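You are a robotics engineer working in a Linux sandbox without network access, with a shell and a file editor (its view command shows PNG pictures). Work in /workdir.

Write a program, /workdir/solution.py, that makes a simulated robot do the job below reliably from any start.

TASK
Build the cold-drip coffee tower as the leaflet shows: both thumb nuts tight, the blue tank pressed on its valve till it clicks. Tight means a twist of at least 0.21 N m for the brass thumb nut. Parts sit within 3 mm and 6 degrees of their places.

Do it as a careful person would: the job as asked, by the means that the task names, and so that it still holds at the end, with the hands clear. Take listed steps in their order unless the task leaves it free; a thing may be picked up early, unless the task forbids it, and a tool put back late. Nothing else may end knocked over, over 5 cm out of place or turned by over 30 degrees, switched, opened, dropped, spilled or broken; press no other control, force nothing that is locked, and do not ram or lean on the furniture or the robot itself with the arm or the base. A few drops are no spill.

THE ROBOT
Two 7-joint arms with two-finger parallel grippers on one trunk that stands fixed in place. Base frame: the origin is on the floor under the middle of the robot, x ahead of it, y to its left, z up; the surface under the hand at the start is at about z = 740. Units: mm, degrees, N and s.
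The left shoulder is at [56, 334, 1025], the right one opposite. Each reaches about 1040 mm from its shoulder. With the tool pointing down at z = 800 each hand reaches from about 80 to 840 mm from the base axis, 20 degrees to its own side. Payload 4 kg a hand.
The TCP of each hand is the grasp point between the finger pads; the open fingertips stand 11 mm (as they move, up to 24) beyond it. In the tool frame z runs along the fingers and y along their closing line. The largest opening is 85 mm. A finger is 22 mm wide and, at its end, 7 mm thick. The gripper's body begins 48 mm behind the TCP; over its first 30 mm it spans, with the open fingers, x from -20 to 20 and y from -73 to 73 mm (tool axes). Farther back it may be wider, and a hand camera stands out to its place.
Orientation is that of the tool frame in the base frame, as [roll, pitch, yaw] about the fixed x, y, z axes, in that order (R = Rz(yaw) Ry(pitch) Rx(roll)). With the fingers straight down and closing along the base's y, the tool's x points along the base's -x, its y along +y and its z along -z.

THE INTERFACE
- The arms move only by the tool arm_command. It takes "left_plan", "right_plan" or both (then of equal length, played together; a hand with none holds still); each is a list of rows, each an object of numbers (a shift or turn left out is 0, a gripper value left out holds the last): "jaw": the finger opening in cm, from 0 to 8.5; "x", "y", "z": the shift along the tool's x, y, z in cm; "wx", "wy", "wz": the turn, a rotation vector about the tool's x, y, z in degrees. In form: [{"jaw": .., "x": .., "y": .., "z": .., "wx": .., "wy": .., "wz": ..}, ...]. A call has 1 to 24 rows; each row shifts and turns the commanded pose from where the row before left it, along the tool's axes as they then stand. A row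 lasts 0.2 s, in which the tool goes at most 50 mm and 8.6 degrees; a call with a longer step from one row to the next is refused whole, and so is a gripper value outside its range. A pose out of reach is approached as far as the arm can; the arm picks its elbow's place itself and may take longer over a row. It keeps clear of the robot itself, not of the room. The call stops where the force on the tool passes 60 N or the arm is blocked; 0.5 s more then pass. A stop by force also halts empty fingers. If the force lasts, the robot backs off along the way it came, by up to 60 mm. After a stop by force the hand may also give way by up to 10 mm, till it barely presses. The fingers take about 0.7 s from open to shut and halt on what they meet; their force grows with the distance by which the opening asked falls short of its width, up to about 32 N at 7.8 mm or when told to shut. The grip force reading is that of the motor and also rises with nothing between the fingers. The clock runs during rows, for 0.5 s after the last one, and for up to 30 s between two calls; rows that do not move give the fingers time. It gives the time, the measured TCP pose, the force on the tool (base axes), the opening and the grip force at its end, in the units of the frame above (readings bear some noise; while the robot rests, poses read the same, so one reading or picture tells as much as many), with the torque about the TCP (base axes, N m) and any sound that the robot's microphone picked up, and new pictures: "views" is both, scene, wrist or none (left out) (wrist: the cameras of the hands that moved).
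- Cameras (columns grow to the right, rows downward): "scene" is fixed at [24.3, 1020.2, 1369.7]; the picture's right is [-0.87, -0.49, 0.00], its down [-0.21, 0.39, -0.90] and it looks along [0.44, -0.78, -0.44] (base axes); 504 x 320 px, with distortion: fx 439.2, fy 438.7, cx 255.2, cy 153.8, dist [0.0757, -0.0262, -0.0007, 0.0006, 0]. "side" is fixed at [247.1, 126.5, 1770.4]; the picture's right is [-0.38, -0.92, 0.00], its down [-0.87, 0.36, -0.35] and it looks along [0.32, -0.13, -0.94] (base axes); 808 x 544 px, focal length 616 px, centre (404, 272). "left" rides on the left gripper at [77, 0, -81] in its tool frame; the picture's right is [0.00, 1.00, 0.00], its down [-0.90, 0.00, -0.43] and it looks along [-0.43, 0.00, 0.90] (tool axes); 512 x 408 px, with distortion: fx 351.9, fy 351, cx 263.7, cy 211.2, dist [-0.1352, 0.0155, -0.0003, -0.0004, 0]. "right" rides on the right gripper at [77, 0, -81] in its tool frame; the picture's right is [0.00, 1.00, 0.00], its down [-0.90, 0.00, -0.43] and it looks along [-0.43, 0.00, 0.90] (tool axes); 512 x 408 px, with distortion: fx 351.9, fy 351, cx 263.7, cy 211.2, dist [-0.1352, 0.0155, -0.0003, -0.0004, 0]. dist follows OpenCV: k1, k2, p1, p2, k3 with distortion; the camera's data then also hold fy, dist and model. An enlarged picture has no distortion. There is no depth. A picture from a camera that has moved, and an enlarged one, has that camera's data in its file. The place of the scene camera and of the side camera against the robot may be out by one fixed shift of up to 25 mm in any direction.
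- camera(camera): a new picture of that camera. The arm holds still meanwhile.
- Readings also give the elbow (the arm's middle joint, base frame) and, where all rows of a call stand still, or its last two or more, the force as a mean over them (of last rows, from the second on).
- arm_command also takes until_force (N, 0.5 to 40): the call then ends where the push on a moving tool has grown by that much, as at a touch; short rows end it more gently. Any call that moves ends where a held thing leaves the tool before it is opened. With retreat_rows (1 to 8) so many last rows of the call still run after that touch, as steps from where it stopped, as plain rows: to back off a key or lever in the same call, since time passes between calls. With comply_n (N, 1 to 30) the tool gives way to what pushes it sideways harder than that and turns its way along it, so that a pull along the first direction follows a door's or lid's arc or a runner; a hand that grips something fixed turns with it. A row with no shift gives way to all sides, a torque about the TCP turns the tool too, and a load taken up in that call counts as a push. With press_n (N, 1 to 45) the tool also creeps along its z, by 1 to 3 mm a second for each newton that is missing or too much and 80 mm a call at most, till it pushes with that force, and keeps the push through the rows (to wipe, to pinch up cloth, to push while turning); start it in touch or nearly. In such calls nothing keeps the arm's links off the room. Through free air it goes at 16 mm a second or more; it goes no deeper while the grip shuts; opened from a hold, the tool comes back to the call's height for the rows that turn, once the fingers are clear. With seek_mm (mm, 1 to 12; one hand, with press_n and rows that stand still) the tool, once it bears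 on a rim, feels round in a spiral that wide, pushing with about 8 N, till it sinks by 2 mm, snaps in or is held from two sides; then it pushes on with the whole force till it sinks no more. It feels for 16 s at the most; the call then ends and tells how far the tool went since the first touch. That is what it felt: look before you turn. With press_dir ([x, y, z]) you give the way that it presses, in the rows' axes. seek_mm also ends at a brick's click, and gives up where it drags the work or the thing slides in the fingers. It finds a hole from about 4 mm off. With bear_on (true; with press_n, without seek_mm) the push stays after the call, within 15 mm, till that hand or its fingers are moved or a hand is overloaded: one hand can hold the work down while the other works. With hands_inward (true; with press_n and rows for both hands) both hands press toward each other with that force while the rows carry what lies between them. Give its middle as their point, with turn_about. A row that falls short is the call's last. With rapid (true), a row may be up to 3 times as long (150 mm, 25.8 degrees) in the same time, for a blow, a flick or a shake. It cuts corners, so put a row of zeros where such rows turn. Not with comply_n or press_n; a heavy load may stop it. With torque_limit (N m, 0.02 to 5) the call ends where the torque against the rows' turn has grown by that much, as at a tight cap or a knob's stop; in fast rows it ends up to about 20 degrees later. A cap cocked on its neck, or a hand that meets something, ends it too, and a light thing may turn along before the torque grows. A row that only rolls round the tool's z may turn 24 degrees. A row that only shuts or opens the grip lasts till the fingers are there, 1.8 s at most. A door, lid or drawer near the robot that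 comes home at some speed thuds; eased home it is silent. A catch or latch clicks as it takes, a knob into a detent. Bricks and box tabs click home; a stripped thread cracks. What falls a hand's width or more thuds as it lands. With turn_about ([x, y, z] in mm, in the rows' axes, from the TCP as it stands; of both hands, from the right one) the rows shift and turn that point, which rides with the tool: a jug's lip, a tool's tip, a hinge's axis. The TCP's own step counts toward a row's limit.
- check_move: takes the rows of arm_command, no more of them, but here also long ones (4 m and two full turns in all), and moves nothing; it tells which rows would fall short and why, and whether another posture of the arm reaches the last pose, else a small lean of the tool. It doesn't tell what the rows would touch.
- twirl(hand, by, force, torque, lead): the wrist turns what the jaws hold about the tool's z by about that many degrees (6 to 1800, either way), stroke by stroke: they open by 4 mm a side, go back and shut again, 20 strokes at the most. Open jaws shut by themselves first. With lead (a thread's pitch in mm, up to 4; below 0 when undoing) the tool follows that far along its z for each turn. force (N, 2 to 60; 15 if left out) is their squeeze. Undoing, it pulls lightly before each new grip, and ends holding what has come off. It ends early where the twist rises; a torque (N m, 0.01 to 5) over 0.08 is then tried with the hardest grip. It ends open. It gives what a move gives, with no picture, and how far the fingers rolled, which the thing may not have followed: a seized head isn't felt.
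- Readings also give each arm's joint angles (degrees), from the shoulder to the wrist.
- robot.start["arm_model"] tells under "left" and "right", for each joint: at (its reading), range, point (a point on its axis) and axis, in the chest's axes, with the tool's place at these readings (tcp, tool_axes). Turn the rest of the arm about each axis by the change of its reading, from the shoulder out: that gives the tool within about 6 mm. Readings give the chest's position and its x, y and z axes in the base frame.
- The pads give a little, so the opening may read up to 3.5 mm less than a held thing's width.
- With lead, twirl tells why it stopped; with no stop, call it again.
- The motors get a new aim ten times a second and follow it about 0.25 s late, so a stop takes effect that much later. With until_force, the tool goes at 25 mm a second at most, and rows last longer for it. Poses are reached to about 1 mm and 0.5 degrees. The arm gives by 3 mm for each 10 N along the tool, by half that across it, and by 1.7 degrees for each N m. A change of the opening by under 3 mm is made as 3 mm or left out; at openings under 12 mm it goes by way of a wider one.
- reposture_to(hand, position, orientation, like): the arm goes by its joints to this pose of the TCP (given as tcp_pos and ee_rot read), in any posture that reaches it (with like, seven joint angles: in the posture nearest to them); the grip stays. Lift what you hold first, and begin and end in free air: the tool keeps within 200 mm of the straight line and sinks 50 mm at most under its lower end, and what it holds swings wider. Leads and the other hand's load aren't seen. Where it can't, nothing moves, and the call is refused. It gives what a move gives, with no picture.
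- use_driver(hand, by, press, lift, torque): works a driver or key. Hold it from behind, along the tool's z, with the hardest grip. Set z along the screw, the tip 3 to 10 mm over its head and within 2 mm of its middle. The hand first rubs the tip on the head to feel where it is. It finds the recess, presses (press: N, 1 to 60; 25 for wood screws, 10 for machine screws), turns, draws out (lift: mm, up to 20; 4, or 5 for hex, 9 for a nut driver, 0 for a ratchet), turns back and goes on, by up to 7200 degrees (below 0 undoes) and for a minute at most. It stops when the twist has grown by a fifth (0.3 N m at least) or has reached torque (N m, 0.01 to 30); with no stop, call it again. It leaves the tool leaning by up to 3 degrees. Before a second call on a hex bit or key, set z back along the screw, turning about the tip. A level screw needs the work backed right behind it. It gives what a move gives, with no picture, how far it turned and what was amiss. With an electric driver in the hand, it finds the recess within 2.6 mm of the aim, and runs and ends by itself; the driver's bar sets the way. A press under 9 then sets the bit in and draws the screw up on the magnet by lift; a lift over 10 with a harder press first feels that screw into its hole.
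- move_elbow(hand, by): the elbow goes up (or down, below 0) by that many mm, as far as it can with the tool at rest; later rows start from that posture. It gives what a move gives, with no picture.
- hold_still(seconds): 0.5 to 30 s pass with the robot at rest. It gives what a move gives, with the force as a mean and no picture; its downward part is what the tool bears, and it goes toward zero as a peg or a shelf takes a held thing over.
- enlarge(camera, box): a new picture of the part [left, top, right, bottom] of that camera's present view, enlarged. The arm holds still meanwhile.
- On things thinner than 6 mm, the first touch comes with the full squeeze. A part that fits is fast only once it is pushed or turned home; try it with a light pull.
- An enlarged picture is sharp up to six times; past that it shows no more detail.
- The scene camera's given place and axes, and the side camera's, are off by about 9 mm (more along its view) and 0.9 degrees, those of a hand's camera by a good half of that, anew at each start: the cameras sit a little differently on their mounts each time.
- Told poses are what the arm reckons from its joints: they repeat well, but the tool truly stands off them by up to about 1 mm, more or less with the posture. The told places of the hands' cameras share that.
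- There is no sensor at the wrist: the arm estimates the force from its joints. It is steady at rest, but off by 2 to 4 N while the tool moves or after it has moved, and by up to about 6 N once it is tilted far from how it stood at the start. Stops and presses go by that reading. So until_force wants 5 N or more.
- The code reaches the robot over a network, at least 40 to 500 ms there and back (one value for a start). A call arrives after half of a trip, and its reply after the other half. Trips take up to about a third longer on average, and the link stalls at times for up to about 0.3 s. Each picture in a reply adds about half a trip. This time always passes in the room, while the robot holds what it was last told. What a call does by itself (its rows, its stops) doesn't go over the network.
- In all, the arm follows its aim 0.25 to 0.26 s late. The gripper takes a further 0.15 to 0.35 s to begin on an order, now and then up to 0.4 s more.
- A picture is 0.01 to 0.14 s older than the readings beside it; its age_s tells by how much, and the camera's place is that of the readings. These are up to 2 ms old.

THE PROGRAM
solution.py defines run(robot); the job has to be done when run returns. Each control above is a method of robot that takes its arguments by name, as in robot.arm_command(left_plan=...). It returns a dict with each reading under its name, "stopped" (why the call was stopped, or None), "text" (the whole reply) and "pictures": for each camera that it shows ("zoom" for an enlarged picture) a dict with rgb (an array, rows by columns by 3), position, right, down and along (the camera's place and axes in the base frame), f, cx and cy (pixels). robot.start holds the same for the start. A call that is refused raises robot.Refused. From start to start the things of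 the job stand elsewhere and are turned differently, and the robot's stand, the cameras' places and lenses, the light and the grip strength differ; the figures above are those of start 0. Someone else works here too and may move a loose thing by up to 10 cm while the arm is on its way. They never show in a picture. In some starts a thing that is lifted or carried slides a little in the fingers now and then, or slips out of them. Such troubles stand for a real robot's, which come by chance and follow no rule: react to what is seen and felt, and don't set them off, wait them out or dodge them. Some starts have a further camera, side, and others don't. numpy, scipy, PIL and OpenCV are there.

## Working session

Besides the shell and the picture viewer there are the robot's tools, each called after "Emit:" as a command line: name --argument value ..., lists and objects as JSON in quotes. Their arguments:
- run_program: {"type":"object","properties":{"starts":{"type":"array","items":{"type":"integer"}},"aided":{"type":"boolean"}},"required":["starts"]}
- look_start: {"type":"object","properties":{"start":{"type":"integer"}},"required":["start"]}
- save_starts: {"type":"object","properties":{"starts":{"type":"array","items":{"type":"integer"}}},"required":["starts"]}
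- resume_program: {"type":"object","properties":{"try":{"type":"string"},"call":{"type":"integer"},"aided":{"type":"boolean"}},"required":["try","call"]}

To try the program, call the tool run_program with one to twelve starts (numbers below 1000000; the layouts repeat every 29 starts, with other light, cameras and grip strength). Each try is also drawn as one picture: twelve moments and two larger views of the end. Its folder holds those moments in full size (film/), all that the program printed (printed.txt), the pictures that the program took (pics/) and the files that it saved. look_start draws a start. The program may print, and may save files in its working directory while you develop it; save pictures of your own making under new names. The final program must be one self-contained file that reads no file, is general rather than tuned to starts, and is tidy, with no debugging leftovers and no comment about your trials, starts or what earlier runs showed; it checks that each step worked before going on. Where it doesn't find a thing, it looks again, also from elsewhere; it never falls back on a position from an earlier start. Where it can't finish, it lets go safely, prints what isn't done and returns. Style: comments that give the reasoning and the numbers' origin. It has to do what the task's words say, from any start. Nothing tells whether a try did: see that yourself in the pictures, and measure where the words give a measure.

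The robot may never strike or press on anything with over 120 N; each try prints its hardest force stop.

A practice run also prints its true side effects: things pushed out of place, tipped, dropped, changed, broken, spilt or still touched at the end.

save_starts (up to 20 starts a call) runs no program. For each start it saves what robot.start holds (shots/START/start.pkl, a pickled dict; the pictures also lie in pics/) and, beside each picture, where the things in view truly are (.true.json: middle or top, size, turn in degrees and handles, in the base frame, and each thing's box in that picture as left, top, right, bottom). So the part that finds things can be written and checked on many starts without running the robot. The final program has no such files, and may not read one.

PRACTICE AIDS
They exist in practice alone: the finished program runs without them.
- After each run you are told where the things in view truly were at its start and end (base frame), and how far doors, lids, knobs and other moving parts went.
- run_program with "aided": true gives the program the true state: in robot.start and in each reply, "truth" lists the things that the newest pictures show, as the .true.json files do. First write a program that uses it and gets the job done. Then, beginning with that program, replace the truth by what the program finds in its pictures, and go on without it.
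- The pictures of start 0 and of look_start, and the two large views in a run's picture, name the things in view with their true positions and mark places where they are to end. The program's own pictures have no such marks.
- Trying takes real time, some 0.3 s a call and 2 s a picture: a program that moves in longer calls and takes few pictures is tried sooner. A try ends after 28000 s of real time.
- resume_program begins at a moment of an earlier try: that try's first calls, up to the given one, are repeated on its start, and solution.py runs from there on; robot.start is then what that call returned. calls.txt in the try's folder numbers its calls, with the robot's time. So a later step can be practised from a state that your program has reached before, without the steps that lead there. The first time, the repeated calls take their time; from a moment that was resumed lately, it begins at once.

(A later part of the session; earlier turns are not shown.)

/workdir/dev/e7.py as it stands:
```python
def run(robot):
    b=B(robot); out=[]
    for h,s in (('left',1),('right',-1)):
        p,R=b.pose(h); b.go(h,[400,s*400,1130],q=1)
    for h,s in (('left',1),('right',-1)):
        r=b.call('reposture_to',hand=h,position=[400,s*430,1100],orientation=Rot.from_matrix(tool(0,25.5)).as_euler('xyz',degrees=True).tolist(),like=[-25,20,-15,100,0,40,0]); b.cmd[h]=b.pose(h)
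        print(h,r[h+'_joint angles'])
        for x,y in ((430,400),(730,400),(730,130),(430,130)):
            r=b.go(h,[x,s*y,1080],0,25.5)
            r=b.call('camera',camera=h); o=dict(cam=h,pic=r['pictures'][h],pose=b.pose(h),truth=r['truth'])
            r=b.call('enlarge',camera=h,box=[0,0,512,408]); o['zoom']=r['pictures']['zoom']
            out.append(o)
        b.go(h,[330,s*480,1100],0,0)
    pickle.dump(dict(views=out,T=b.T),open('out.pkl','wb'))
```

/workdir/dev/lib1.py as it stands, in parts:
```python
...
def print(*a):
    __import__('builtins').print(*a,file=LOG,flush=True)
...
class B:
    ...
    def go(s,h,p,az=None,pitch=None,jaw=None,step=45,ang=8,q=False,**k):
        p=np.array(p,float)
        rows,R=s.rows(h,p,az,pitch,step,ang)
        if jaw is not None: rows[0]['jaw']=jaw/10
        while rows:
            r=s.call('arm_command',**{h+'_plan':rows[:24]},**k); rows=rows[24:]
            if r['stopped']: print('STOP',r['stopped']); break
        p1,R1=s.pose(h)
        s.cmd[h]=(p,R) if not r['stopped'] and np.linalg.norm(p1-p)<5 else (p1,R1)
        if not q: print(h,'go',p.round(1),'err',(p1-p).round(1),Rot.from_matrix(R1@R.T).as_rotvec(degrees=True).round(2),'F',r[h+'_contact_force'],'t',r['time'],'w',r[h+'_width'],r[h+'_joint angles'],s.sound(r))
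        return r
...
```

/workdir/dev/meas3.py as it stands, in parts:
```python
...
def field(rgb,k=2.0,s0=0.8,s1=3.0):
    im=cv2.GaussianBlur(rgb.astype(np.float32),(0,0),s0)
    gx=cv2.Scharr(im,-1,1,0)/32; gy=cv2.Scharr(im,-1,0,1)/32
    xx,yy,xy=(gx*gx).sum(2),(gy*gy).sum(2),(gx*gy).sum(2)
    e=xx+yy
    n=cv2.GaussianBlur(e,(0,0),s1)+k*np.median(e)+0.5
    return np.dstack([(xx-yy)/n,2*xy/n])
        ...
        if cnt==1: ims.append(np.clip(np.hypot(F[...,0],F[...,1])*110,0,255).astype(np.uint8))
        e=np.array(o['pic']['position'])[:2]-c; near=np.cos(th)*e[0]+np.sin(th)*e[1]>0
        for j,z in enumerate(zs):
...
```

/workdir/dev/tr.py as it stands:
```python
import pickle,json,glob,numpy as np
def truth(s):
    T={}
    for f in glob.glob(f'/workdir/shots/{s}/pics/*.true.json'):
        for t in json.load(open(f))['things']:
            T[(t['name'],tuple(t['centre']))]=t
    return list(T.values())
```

View /workdir/pics/a.png

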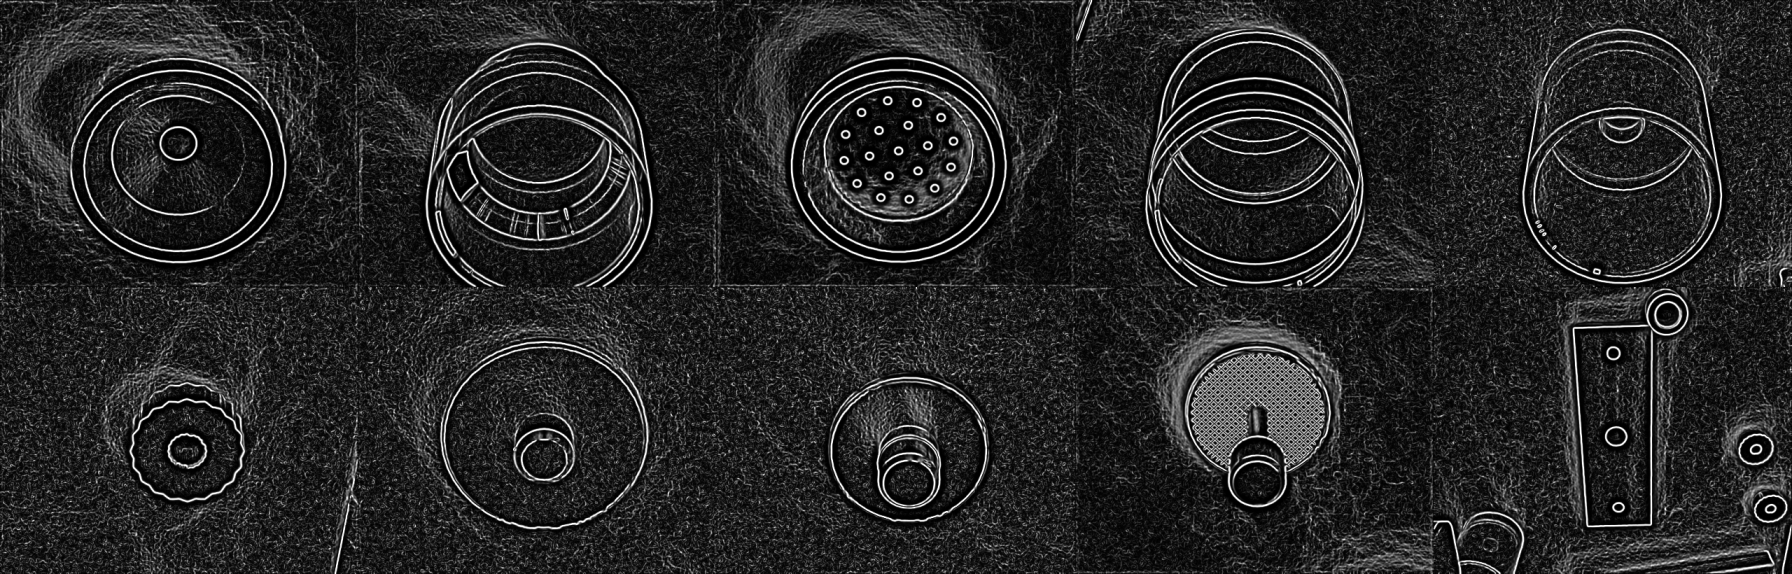

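```bash
mkdir -p /workdir/src; cd /workdir/src; cat > a_model.py <<'E'
"""Builds the cold-drip coffee tower with the two hand cameras.

The table is surveyed, each camera's mount is calibrated, and the parts are
stacked in the leaflet's order. Every part is looked at before it is gripped,
in the hand, and in its seat. Lengths are mm, angles degrees, forces N.

A hand's pose is (x, y, z, azimuth, pitch): the azimuth is the direction of the
camera's side of the gripper, and the pitch swings the fingertips that way. The
closing line stays level, so a part set down at the pitch it was picked with
stands upright.
"""
from dataclasses import dataclass, field, replace

import cv2
import numpy as np
from scipy.optimize import least_squares
from scipy.spatial import ConvexHull
from scipy.spatial.transform import Rotation

TABLE = 740.0


class Trouble(Exception):
    """A step did not work out; the message says how."""


# ---------------------------------------------------------------- geometry

def wrap(angle):
    return (angle + 180) % 360 - 180


def heading(angle):
    """Level unit vectors for an array of azimuths."""
    a = np.radians(angle)
    return np.stack([np.cos(a), np.sin(a), 0 * a], -1)


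def unit(v):
    return v / np.linalg.norm(v, axis=-1, keepdims=True)


def spin(rotvec):
    return Rotation.from_rotvec(rotvec, degrees=True).as_matrix()


def angle_about(a, b, axis):
    return np.degrees(np.arctan2((np.cross(a, b) * axis).sum(-1), (a * b).sum(-1)))


def tool_axes(pose):
    """The tool's axes, as columns, for an array of poses."""
    out = heading(pose[..., 3])
    pitch = np.radians(pose[..., 4:5])
    x = out * np.cos(pitch) + UP * np.sin(pitch)
    z = out * np.sin(pitch) - UP * np.cos(pitch)
    return np.stack([x, np.cross(z, x), z], -1)


def moved(pose, shift):
    return pose + np.append(shift, [0, 0])


def grid(*axes):
    return np.stack(np.meshgrid(*axes, indexing="ij"), -1).reshape(-1, len(axes))


def spaced(low, high, step):
    return np.linspace(low, high, int(np.ceil((high - low) / step)) + 1)


UP = np.array([0.0, 0.0, 1.0])

# ------------------------------------------------------------------- parts

ALL, NEAR, FAR = 0, 1, -1  # the half of a rim that the part itself leaves in view
POST = 70.0                # the posts stand this far to each side of the ring


@dataclass(frozen=True)
class Kind:
    """A part's shape in its own frame: origin under its middle, x along it."""
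    solids: tuple        # (x, half length, half width, rounding, top)
    rims: tuple = ()     # circular edges (x, radius, height, half in view)
    walls: tuple = ()    # cylinders seen in outline (x, radius, bottom, top)
    lines: tuple = ()    # straight edges (from, to)
    width: float = 0.0   # its width where it is gripped
    tip: float = 0.0     # the fingertips' height over its foot
    offset: float = 0.0  # the grip's distance from its middle, camera side
    lean: float = 45.0   # the largest pitch that it can be seated with
    seat: float = 0.0    # its foot's height over the table in the tower
    lead: float = 0.0    # the way down from the first possible touch to the seat

    @property
    def oblong(self):
        return bool(self.lines)

    @property
    def top(self):
        return max(solid[4] for solid in self.solids)

    @property
    def radius(self):
        return max(np.hypot(s[1], s[2]) + s[3] for s in self.solids)


def cylinder(radius, top, x=0.0):
    return x, 0.0, 0.0, radius, top


def outline(half_length, half_width, z):
    corners = [(half_length * a, half_width * b, z) for a, b in ((1, 1), (-1, 1), (-1, -1), (1, -1))]
    return tuple(zip(corners, corners[1:] + corners[:1]))


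def at_posts(*features):
    return tuple((x, *rest) for x in (-POST, POST) for rest in features)


# The sizes are measured on the parts from several sides, to about 0.2 mm.
KINDS = {
    "base": Kind(
        solids=((0, 100, 55, 0, 22), cylinder(33, 29))
        + at_posts((0, 0, 11, 113), (0, 0, 8, 196), (0, 0, 4, 218)),
        rims=((0, 29.5, 29, ALL), (0, 33, 29, ALL))
        + at_posts((11, 22, NEAR), (11, 113, NEAR), (8, 195, ALL), (3, 218, ALL)),
        walls=at_posts((11, 22, 112), (8, 113, 195), (4, 196, 217)),
        lines=outline(100, 55, 22), width=66, tip=23.5, lean=13),
    "carafe": Kind(
        solids=(cylinder(28.5, 60),),
        rims=((0, 28.5, 60, ALL), (0, 25.5, 60, ALL), (0, 28.7, 50, ALL), (0, 28.7, 40, ALL),
              (0, 28.5, 3, NEAR)),
        width=57, tip=40, seat=22, lead=7),
    "funnel": Kind(
        solids=(cylinder(28.5, 16),),
        rims=((0, 28.5, 16, ALL), (0, 25, 16, ALL), (0, 18, 8, FAR), (0, 5, 0, ALL),
              (0, 28.5, 8, NEAR)),
        width=57, tip=6.5, seat=74, lead=8),
    "dark board": Kind(
        solids=((0, 90, 29, 0, 12),),
        rims=((0, 22.4, 12, ALL),) + at_posts((8.5, 12, ALL)),
        lines=outline(90, 29, 12), width=58, tip=2, offset=22, seat=113, lead=105),
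    "cup": Kind(
        solids=(cylinder(27, 54),),
        rims=((0, 27, 54, ALL), (0, 24, 53.2, ALL), (0, 24, 26.5, ALL), (0, 18.7, 21.5, FAR),
              (0, 27, 21.5, NEAR)),
        width=54, tip=36, seat=104, lead=21),
    "filter": Kind(
        solids=(cylinder(18, 3), cylinder(6.4, 42)),
        rims=((0, 18, 2.5, ALL), (0, 6.4, 40.5, ALL), (0, 5.5, 41.5, ALL), (0, 6.3, 29.7, NEAR)),
        walls=((0, 6.4, 30, 40),), width=13, tip=32, lean=5, seat=107, lead=51),
    "spreader": Kind(
        solids=(cylinder(28.1, 15),),
        rims=((0, 28.1, 15, ALL), (0, 25, 15, ALL), (0, 20, 6.5, FAR), (0, 28.1, 7, NEAR)),
        width=56, tip=6, seat=151, lead=7),
    "pale board": Kind(
        solids=((0, 90, 29, 0, 12),),
        rims=((0, 8.4, 12, ALL),) + at_posts((4.5, 12, ALL)),
        lines=outline(90, 29, 12), width=58, tip=2, seat=196, lead=22),
    "nut": Kind(
        solids=(cylinder(14, 14),),
        rims=((0, 13.7, 14, ALL), (0, 4.4, 14, ALL), (0, 13.6, 4, NEAR)),
        width=28, tip=3, lean=0, seat=215, lead=3),
    "valve": Kind(
        solids=(cylinder(19, 26), cylinder(7, 42)),
        rims=((0, 18.8, 26, ALL), (0, 5.7, 42, ALL), (0, 7, 41, ALL), (0, 7, 32, NEAR)),
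        walls=((0, 7, 26, 41),), width=14, tip=29, seat=186, lead=22),
    "tank": Kind(
        solids=(cylinder(28.5, 66),),
        rims=((0, 28.5, 66, ALL), (0, 25.5, 65.3, ALL), (0, 28.5, 1, NEAR), (0, 25.5, 12, FAR)),
        walls=((0, 28.5, 0, 66),), width=57, tip=42, seat=212, lead=16),
    "lid": Kind(
        solids=(cylinder(28.5, 12), cylinder(8, 24)),
        rims=((0, 28.5, 11.2, ALL), (0, 6, 24, ALL), (0, 8, 22, ALL), (0, 8, 12, NEAR)),
        width=16, tip=14, seat=271, lead=7),
    "tube": Kind(
        solids=(cylinder(15, 30),),
        rims=((0, 15, 30, ALL), (0, 8.5, 30, ALL))),
    "leaflet": Kind(
        solids=tuple((100 + d / 2, 100 - d / 2, 215, 0, 1.75 * (d + 25)) for d in range(0, 150, 25)),
        lines=(((0, -215, 3), (0, 215, 3)),)),
}


@dataclass(eq=False)
class Thing:
    name: str
    place: np.ndarray  # the middle of its foot
    axes: np.ndarray = field(default_factory=lambda: np.eye(3))

    @property
    def kind(self):
        return KINDS[self.name]

    @property
    def yaw(self):
        return np.degrees(np.arctan2(self.axes[1, 0], self.axes[0, 0]))

    def to_world(self, points):
        return self.place + np.asarray(points, float) @ self.axes.T

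    def footing(self):
        """Points round the edge of its foot."""
        _, half_length, half_width, radius, _ = self.kind.solids[0]
        if not self.kind.oblong:
            return self.to_world(radius * heading(spaced(0, 340, 20)))
        return self.to_world(np.vstack([np.linspace(a, b, 20) for a, b in outline(half_length, half_width, 0)]))

    def gaps(self, points):
        """For each of its solids: the points' level distance from it, and its top."""
        local = (points - self.place) @ self.axes
        for x, half_length, half_width, radius, top in self.kind.solids:
            along = np.maximum(abs(local[..., 0] - x) - half_length, 0)
            across = np.maximum(abs(local[..., 1]) - half_width, 0)
            yield np.hypot(along, across) - radius, self.place[2] + top

    def edges(self, eye):
        """Points on the edges that an eye there sees, and the edges' directions."""
        kind, eye = self.kind, (eye - self.place) @ self.axes
        points, tangents, lines = [], [], list(kind.lines)
        for x, radius, z, half in kind.rims:
            out = heading(np.linspace(0, 360, int(16 + 1.5 * radius), endpoint=False))
            rim = [x, 0, z] + radius * out
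            seen = half * ((eye - rim) * out).sum(1) >= 0
            points.append(rim[seen])
            tangents.append(np.cross(UP, out[seen]))
        for x, radius, bottom, top in kind.walls:
            distance = np.hypot(eye[0] - x, eye[1])
            if distance > 2 * radius:
                toward, aside = np.arctan2(eye[1], eye[0] - x), np.arccos(radius / distance)
                for out in heading(np.degrees([toward - aside, toward + aside])):
                    lines.append(([x, 0, bottom] + radius * out, [x, 0, top] + radius * out))
        for a, b in np.array(lines, float):
            count = int(np.clip(np.linalg.norm(b - a) / 5, 4, 24))
            points.append(np.linspace(a, b, count + 2)[1:-1])
            tangents.append(np.tile(unit(b - a), (count, 1)))
        return self.to_world(np.vstack(points)), np.vstack(tangents) @ self.axes.T


def standing(name, xy, yaw=0.0, height=0.0):
    return Thing(name, np.array([xy[0], xy[1], TABLE + height], float), spin(UP * yaw))


# -------------------------------------------------------------------- hand

UPPER_ARM, FOREARM, WRIST = 420.8, 314.4, 309.5  # from the robot's arm model


def tip_length(opening):
    """How far the fingertips stand beyond the TCP; the linkage advances them as they shut."""
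    return np.interp(opening, [10, 28, 40, 57, 70, 85], [24.3, 23.5, 22.3, 19.5, 16, 11])


def finger_points(opening, side):
    """The outside of one finger with its links, in the tool frame."""
    inner, tip = opening / 2, tip_length(opening)
    # Corners of its side view as (half thickness in x, y, z).
    corners = np.array([(11, inner, tip - 38), (11, inner, tip), (11, inner + 7, tip),
                        (11, inner + 13, tip - 7), (13.5, inner + 15, tip - 32),
                        (14, min(inner + 35, 75), tip - 45), (14, max(inner + 35, 69), -73),
                        (14, max(inner + 35, 69), -90), (20, 38, -105), (20, 0, -48)])
    profile = np.vstack([np.linspace(a, b, int(np.linalg.norm(b - a) / 8) + 1, endpoint=False)
                         for a, b in zip(corners, np.roll(corners, -1, 0))])
    return np.vstack([profile * [x, side, 1] for x in (-1, 0, 1)])


def hand_points(opening):
    """Points on those faces of the hand that can come down on something."""
    def slab(x0, x1, half_width, *levels):
        return grid(spaced(x0, x1, 8), spaced(-half_width, half_width, 8), levels)

    ring = heading(spaced(0, 348, 12))
    body = [radius * ring + UP * z for radius, z in
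            ((28, -105), (38, -105), (38, -125), (42, -150), (46, -190), (46, -240), (50, -300))]
    return np.vstack([finger_points(opening, 1), finger_points(opening, -1), *body,
                      slab(63, 98, 14, -83), slab(35, 63, 10, -112),     # camera and its strut
                      slab(-55, -31, 18, -84), slab(-55, -55, 18, -122),  # cable box
                      slab(40, 80, 47, -145)])                            # the arm's vision module


def posture(side, pose):
    """Joint angles, shoulder-to-wrist distance, elbow and wrist for an array of poses.

    The elbow is taken as up and 15 degrees outward, as the arm likes to stand.
    """
    axes = tool_axes(pose)
    shoulder = np.array([58, 335 * side, 1025])
    wrist = pose[..., :3] - WRIST * axes[..., 2]
    stretch = np.linalg.norm(wrist - shoulder, axis=-1, keepdims=True)
    line = (wrist - shoulder) / stretch
    outward = unit(np.cross(UP, line))
    rise = np.cos(np.radians(15)) * np.cross(line, outward) + np.sin(np.radians(15)) * side * outward
    along = np.minimum((UPPER_ARM ** 2 - FOREARM ** 2 + stretch ** 2) / (2 * stretch), UPPER_ARM - 1)
    elbow = shoulder + along * line + np.sqrt(UPPER_ARM ** 2 - along ** 2) * rise
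    upper, fore, fingers = unit(elbow - shoulder), unit(wrist - elbow), axes[..., 2]
    hinges = [unit(np.cross(a, b)) for a, b in ((UP, upper), (upper, fore), (fore, fingers))]
    joints = np.stack([
        -side * np.degrees(np.arctan2(upper[..., 1], upper[..., 0])), angle_about(UP, upper, hinges[0]),
        side * angle_about(hinges[0], hinges[1], upper), angle_about(upper, fore, hinges[1]),
        side * angle_about(hinges[1], hinges[2], fore), angle_about(fore, fingers, hinges[2]),
        side * angle_about(hinges[2], -axes[..., 1], fingers)], -1)
    return joints, stretch[..., 0], elbow, wrist


def grip_pose(thing, azimuth, pitch):
    """The poses that put the pads on a thing, for arrays of azimuths and pitches."""
    kind = thing.kind
    azimuth, pitch = np.broadcast_arrays(azimuth, pitch)
    pose = np.stack([0 * pitch, 0 * pitch, 0 * pitch, azimuth, pitch], -1).astype(float)
    axes = tool_axes(pose)
    # A pitched pad touches nearer its low corner, so that it still covers flat parts.
    corner = np.minimum(7, pitch / 5)[..., None]
    height = kind.tip + (11 - corner) * np.sin(np.radians(pitch))[..., None]
    pose[..., :3] = (thing.place + height * UP + kind.offset * heading(azimuth)
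                     + corner * axes[..., 0] - tip_length(kind.width - 1) * axes[..., 2])
    return pose
E
cat > b_vision.py <<'E'


# ------------------------------------------------------------------ vision

SLIDE = np.eye(6)[:2]           # twists (shift, turn) of a round thing on a level
SLIDE_TURN = np.eye(6)[[0, 1, 5]]


class View:
    """An enlarged (so undistorted) picture of a hand camera."""

    def __init__(self, picture, arm):
        self.arm, self.rgb = arm, picture["rgb"]
        self.focal, self.centre = picture["f"], np.array([picture["cx"], picture["cy"]])
        self.told_place = np.array(picture["position"], float)
        self.told_axes = np.array([picture[k] for k in ("right", "down", "along")], float)
        self.fields = {}
        self.clear = np.ones(self.rgb.shape[:2], np.float32)
        for side in (1, -1):
            finger = finger_points(arm.opening, side)
            self.hide(arm.to_world(finger[finger[:, 2] > -50]))

    @property
    def eye(self):
        return self.told_place + self.arm.mount[:3] @ self.told_axes

    def project(self, points):
        axes = spin(self.arm.mount[3:]) @ self.told_axes
        local = (points - self.eye) @ axes.T
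        return self.focal * local[..., :2] / np.maximum(local[..., 2:], 1) + self.centre

    def hide(self, points):
        """Marks the part of the picture that a body with these corners covers."""
        hull = cv2.convexHull(np.clip(self.project(points), -9000, 9000).astype(np.int32))
        cv2.fillConvexPoly(self.clear, hull, 0)
        self.fields = {}

    def sample(self, image, pixels):
        flat = pixels.reshape(-1, pixels.shape[-2], 2).astype(np.float32)
        rows = [cv2.remap(image, flat[i:i + 30000], None, cv2.INTER_LINEAR) for i in range(0, len(flat), 30000)]
        return np.concatenate(rows).reshape(pixels.shape[:-1] + image.shape[2:])

    def edge_field(self, blur):
        """Edge directions as double-angle vectors, so that grain averages to nothing.

        Each edge is divided by the edge energy round it. Clear glass then counts as
        much as black plastic, whatever the light.
        """
        if 0 not in self.fields:
            image = cv2.GaussianBlur(self.rgb.astype(np.float32), (0, 0), 0.8)
            gx, gy = cv2.Scharr(image, -1, 1, 0) / 32, cv2.Scharr(image, -1, 0, 1) / 32
            xx, yy, xy = (gx * gx).sum(2), (gy * gy).sum(2), (gx * gy).sum(2)
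            around = cv2.GaussianBlur(xx + yy, (0, 0), 3) + 3 * np.median(xx + yy) + 0.5
            self.fields[0] = np.dstack([xx - yy, 2 * xy]) * (self.clear / around)[..., None]
        if blur not in self.fields:
            self.fields[blur] = cv2.GaussianBlur(self.fields[0], (0, 0), blur)
        return self.fields[blur]

    def edge_match(self, points, tangents, blur=0):
        """How well an edge runs through each point: about 2 on a clean one, 0 on none."""
        pixels = self.project(points)
        dx, dy = np.moveaxis(self.project(points + 0.2 * tangents) - pixels, -1, 0)
        found = self.sample(self.edge_field(blur), pixels)
        return (found[..., 0] * (dy * dy - dx * dx) - found[..., 1] * 2 * dx * dy) / (dx * dx + dy * dy + 1e-9)

    def fit(self, thing, twists, spans):
        """Moves a model along the given twists till its edges lie on the picture's.

        Returns the moved thing and its mean edge match, 0 if it is mostly hidden.
        """
        points, tangents = thing.edges(self.eye)
        pivot = points.mean(0)
        pixel = np.linalg.norm(pivot - self.eye) / self.focal
        # Turns count by how far they move the thing's rim.
        per_unit = np.hypot(np.linalg.norm(twists[:, :3], axis=1),
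                            np.radians(thing.kind.radius) * np.linalg.norm(twists[:, 3:], axis=1))
        best, spans = np.zeros(len(twists)), np.array(spans) * per_unit
        step = max(1.0, 1.5 * pixel)
        while step > 0.15 * pixel:
            counts = np.ceil(spans / step).astype(int)
            tries = best + grid(*(np.arange(-n, n + 1) * step for n in counts)) / per_unit
            motion = tries @ twists
            turns = spin(motion[:, 3:]).transpose(0, 2, 1)
            match = self.edge_match((points - pivot) @ turns + (pivot + motion[:, :3])[:, None],
                                    tangents @ turns, max(0.6, round(0.5 * step / pixel, 1)))
            best = tries[match.mean(1).argmax()]
            spans, step = np.full(len(twists), step * 0.99), step / 2
        motion = best @ twists
        turn = spin(motion[3:])
        found = Thing(thing.name, pivot + motion[:3] + turn @ (thing.place - pivot), turn @ thing.axes)
        points, tangents = found.edges(self.eye)
        seen = self.sample(self.clear, self.project(points)).sum()
        return found, self.edge_match(points, tangents, 0.6).sum() / max(seen, 0.35 * len(points))
E
cat > c_arm.py <<'E'


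# --------------------------------------------------------------------- arm

MAX_STRETCH = 727.0  # shoulder to wrist; the elbow is then still bent by 17 degrees


class Arm:
    """One arm with its gripper and camera.

    Rows are relative, so a move to a pose starts from the measured one. That is
    right in free air only; in contact the arm is shifted by given amounts.
    """

    def __init__(self, robot, name, readings):
        self.robot, self.name, self.readings = robot, name, readings
        self.side = 1 if name == "left" else -1
        self.mount = np.zeros(6)  # the camera's true shift and turn, in its own axes
        self.load = None          # the thing in the fingers
        self.hold = None          # its place and axes in the tool frame
        lens = robot.start["pictures"][name]
        self.lens = lens
        self.lens_place = (np.array(lens["position"]) - self.place) @ self.axes
        self.lens_axes = np.array([lens[k] for k in ("right", "down", "along")]) @ self.axes

    def reading(self, key):
        return self.readings[f"{self.name}_{key}"]

    @property
    def place(self):
        return np.array(self.reading("tcp_pos"), float)

    @property
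    def axes(self):
        return Rotation.from_euler("xyz", self.reading("ee_rot"), degrees=True).as_matrix()

    @property
    def pose(self):
        axes = self.axes
        return np.append(self.place, np.degrees([np.arctan2(axes[0, 1], -axes[1, 1]),
                                                 np.arctan2(axes[2, 0], -axes[2, 2])]))

    @property
    def opening(self):
        return self.reading("width")

    def to_world(self, points):
        return self.place + points @ self.axes.T

    def held(self):
        """Where the load is now."""
        place, axes = self.hold
        return Thing(self.load.name, self.to_world(place), self.axes @ axes)

    def note_hold(self, thing):
        self.hold = (thing.place - self.place) @ self.axes, self.axes.T @ thing.axes

    def call(self, control, **arguments):
        reply = getattr(self.robot, control)(**arguments)
        self.readings.update(reply)
        return reply

    def play(self, frames, jaw=None, **options):
        """Runs through (place, axes) frames, the first being where the tool is.

        Returns why the arm stopped, or None.
        """
        rows = []
        for (place, axes), (next_place, next_axes) in zip(frames, frames[1:]):
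            shift = (next_place - place) @ axes / 10
            turn = Rotation.from_matrix(axes.T @ next_axes).as_rotvec(degrees=True)
            rows.append(dict(zip(("x", "y", "z", "wx", "wy", "wz"), map(float, [*shift, *turn]))))
        if jaw is not None:
            rows[0]["jaw"] = float(jaw) / 10
        for first in range(0, len(rows), 24):
            reply = self.call("arm_command", **{f"{self.name}_plan": rows[first:first + 24]}, **options)
            if reply["stopped"]:
                return reply["stopped"]
        return None

    def follow(self, path, speed=40.0, **options):
        """Follows a list of poses, the first being the present one, easing in and out."""
        path = np.array(path, float)
        steps = np.diff(path, axis=0)
        rows = np.maximum(np.linalg.norm(steps[:, :3], axis=1) / speed, np.linalg.norm(steps[:, 3:], axis=1) / 7)
        clock = np.append(0, np.cumsum(rows + 1e-6))
        count = int(np.ceil(clock[-1]))
        pace = np.minimum(np.minimum(np.arange(count + 2) + 1, np.arange(count + 2)[::-1] + 1), 3)
        ticks = np.append(0, np.cumsum(pace)) * clock[-1] / pace.sum()
        if clock[-1] > 1 and np.diff(ticks).max() > 1.15:
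            ticks = np.linspace(0, clock[-1], count + 1)
        poses = np.stack([np.interp(ticks[1:], clock, column) for column in path.T], -1)
        return self.play([(self.place, self.axes), *zip(poses[:, :3], tool_axes(poses))], **options)

    def move_to(self, pose, **options):
        start = self.pose
        start[3] = pose[3] + wrap(start[3] - pose[3])
        return self.follow([start, pose], **options)

    def shift(self, vector, speed=30.0, **options):
        count = int(np.ceil(np.linalg.norm(vector) / speed + 1e-6))
        return self.play([(self.place + vector * i / count, self.axes) for i in range(count + 1)], **options)

    def settle(self, pose):
        """Brings the tool within 0.3 mm of a pose.

        The joints stick for steps under about 1 mm, so each correction is made at the
        end of a 4 mm swing that always comes from the same side.
        """
        goal = tool_axes(pose)
        swing = 4 * heading(self.bearing(pose) + 135) + 4 * UP
        for attempt in range(7):
            miss = pose[:3] - self.place
            twist = Rotation.from_matrix(goal @ self.axes.T).as_rotvec(degrees=True)
            if np.hypot(*miss[:2]) < 0.3 and abs(miss[2]) < 1 and np.linalg.norm(twist) < 0.3:
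                return
            gain = 0.7 if attempt else 1.0
            away = self.place + swing, spin(UP) @ self.axes
            self.play([(self.place, self.axes), away, away,
                       (self.place + gain * miss, spin(gain * twist) @ self.axes)])

    def set_jaw(self, opening):
        return self.play([(self.place, self.axes)] * 2, jaw=opening)

    def bearing(self, pose):
        return np.degrees(np.arctan2(pose[..., 1] - 335 * self.side, pose[..., 0] - 58))

    def reposture(self, pose):
        """Goes to a pose by the joints, into the posture that the planner counts on."""
        self.call("reposture_to", hand=self.name, position=pose[:3].tolist(),
                  orientation=Rotation.from_matrix(tool_axes(pose)).as_euler("xyz", degrees=True).tolist(),
                  like=posture(self.side, pose)[0].tolist())

    def look(self, points=None, margin=0.0):
        """A picture of all that the camera sees, or enlarged round the given points."""
        size = np.array(self.lens["rgb"].shape[1::-1], float)
        low, high = np.zeros(2), size
        if points is not None:
            local = ((points - self.place) @ self.axes - self.lens_place) @ self.lens_axes.T
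            local[:, 2] = np.maximum(local[:, 2], 20)
            pixels = cv2.projectPoints(local, np.zeros(3), np.zeros(3), np.array(
                [[self.lens["f"], 0, self.lens["cx"]], [0, self.lens["fy"], self.lens["cy"]], [0, 0, 1]]),
                np.array(self.lens["dist"], float))[0][:, 0]
            pad = margin * self.lens["f"] / local[:, 2].mean()
            low, high = np.clip(pixels.min(0) - pad, 0, size), np.clip(pixels.max(0) + pad, 0, size)
            half = size / 2 * np.clip(((high - low) / size).max(), 1 / 6, 1)
            middle = np.clip((low + high) / 2, half, size - half)
            low, high = middle - half, middle + half
        reply = self.robot.enlarge(camera=self.name, box=[*map(float, low), *map(float, high)])
        return View(reply["pictures"]["zoom"], self)
E
cd ..; python3 - <<'E'
import sys; sys.path.insert(0,'dev')
from tr import truth
print({t['name']:t['size'] for s in range(3) for t in truth(s)})
exec(open('src/a_model.py').read())
import pickle
for s in (0,3,7):
    st=pickle.load(open(f'shots/{s}/start.pkl','rb'))
    for h,sd in (('left',1),('right',-1)):
        print(st[h+'_joint angles'],posture(sd,np.array([*st[h+'_tcp_pos'],180,0]))[0].round())
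print(len(hand_points(60)))
E
```

```text
{'tower base': [200.0, 110.0, 218.0], 'clear carafe': [57.0, 57.0, 60.0], 'black funnel': [57.0, 57.0, 16.0], 'dark shelf board': [180.0, 58.0, 12.0], 'amber grounds cup': [54.0, 54.0, 54.0], 'mesh filter': [36.0, 36.0, 41.0], 'white drip spreader': [56.0, 56.0, 15.0], 'pale shelf board': [180.0, 58.0, 12.0], 'steel drip valve': [38.0, 38.0, 42.0], 'wooden tank lid': [57.0, 57.0, 24.0], 'brass thumb nut': [28.0, 28.0, 14.0], 'blue water tank': [57.0, 57.0, 66.0]}
[-41.6, 29.0, -73.3, 89.9, 28.0, 82.1, 146.3] [-26.  17. -43.  91.  12.  77. 162.]
[-0.2, 30.6, -36.3, 74.3, 17.8, 80.7, 144.9] [  5.  29. -27.  74.  13.  80. 148.]
[-13.7, 19.7, -33.1, 86.1, 10.8, 77.3, 159.8] [-16.  20. -37.  86.  12.  78. 158.]
[3.3, 21.8, -37.5, 81.1, 13.3, 81.5, 139.2] [  6.  21. -35.  81.  12.  82. 140.]
[36.6, 16.9, -7.5, 88.0, 2.2, 75.3, 135.6] [ 16.  20. -37.  87.  12.  77. 125.]
[-42.2, 16.8, -76.0, 88.5, 16.3, 87.3, 146.1] [-38.  11. -66.  89.  10.  86. 151.]
632
```

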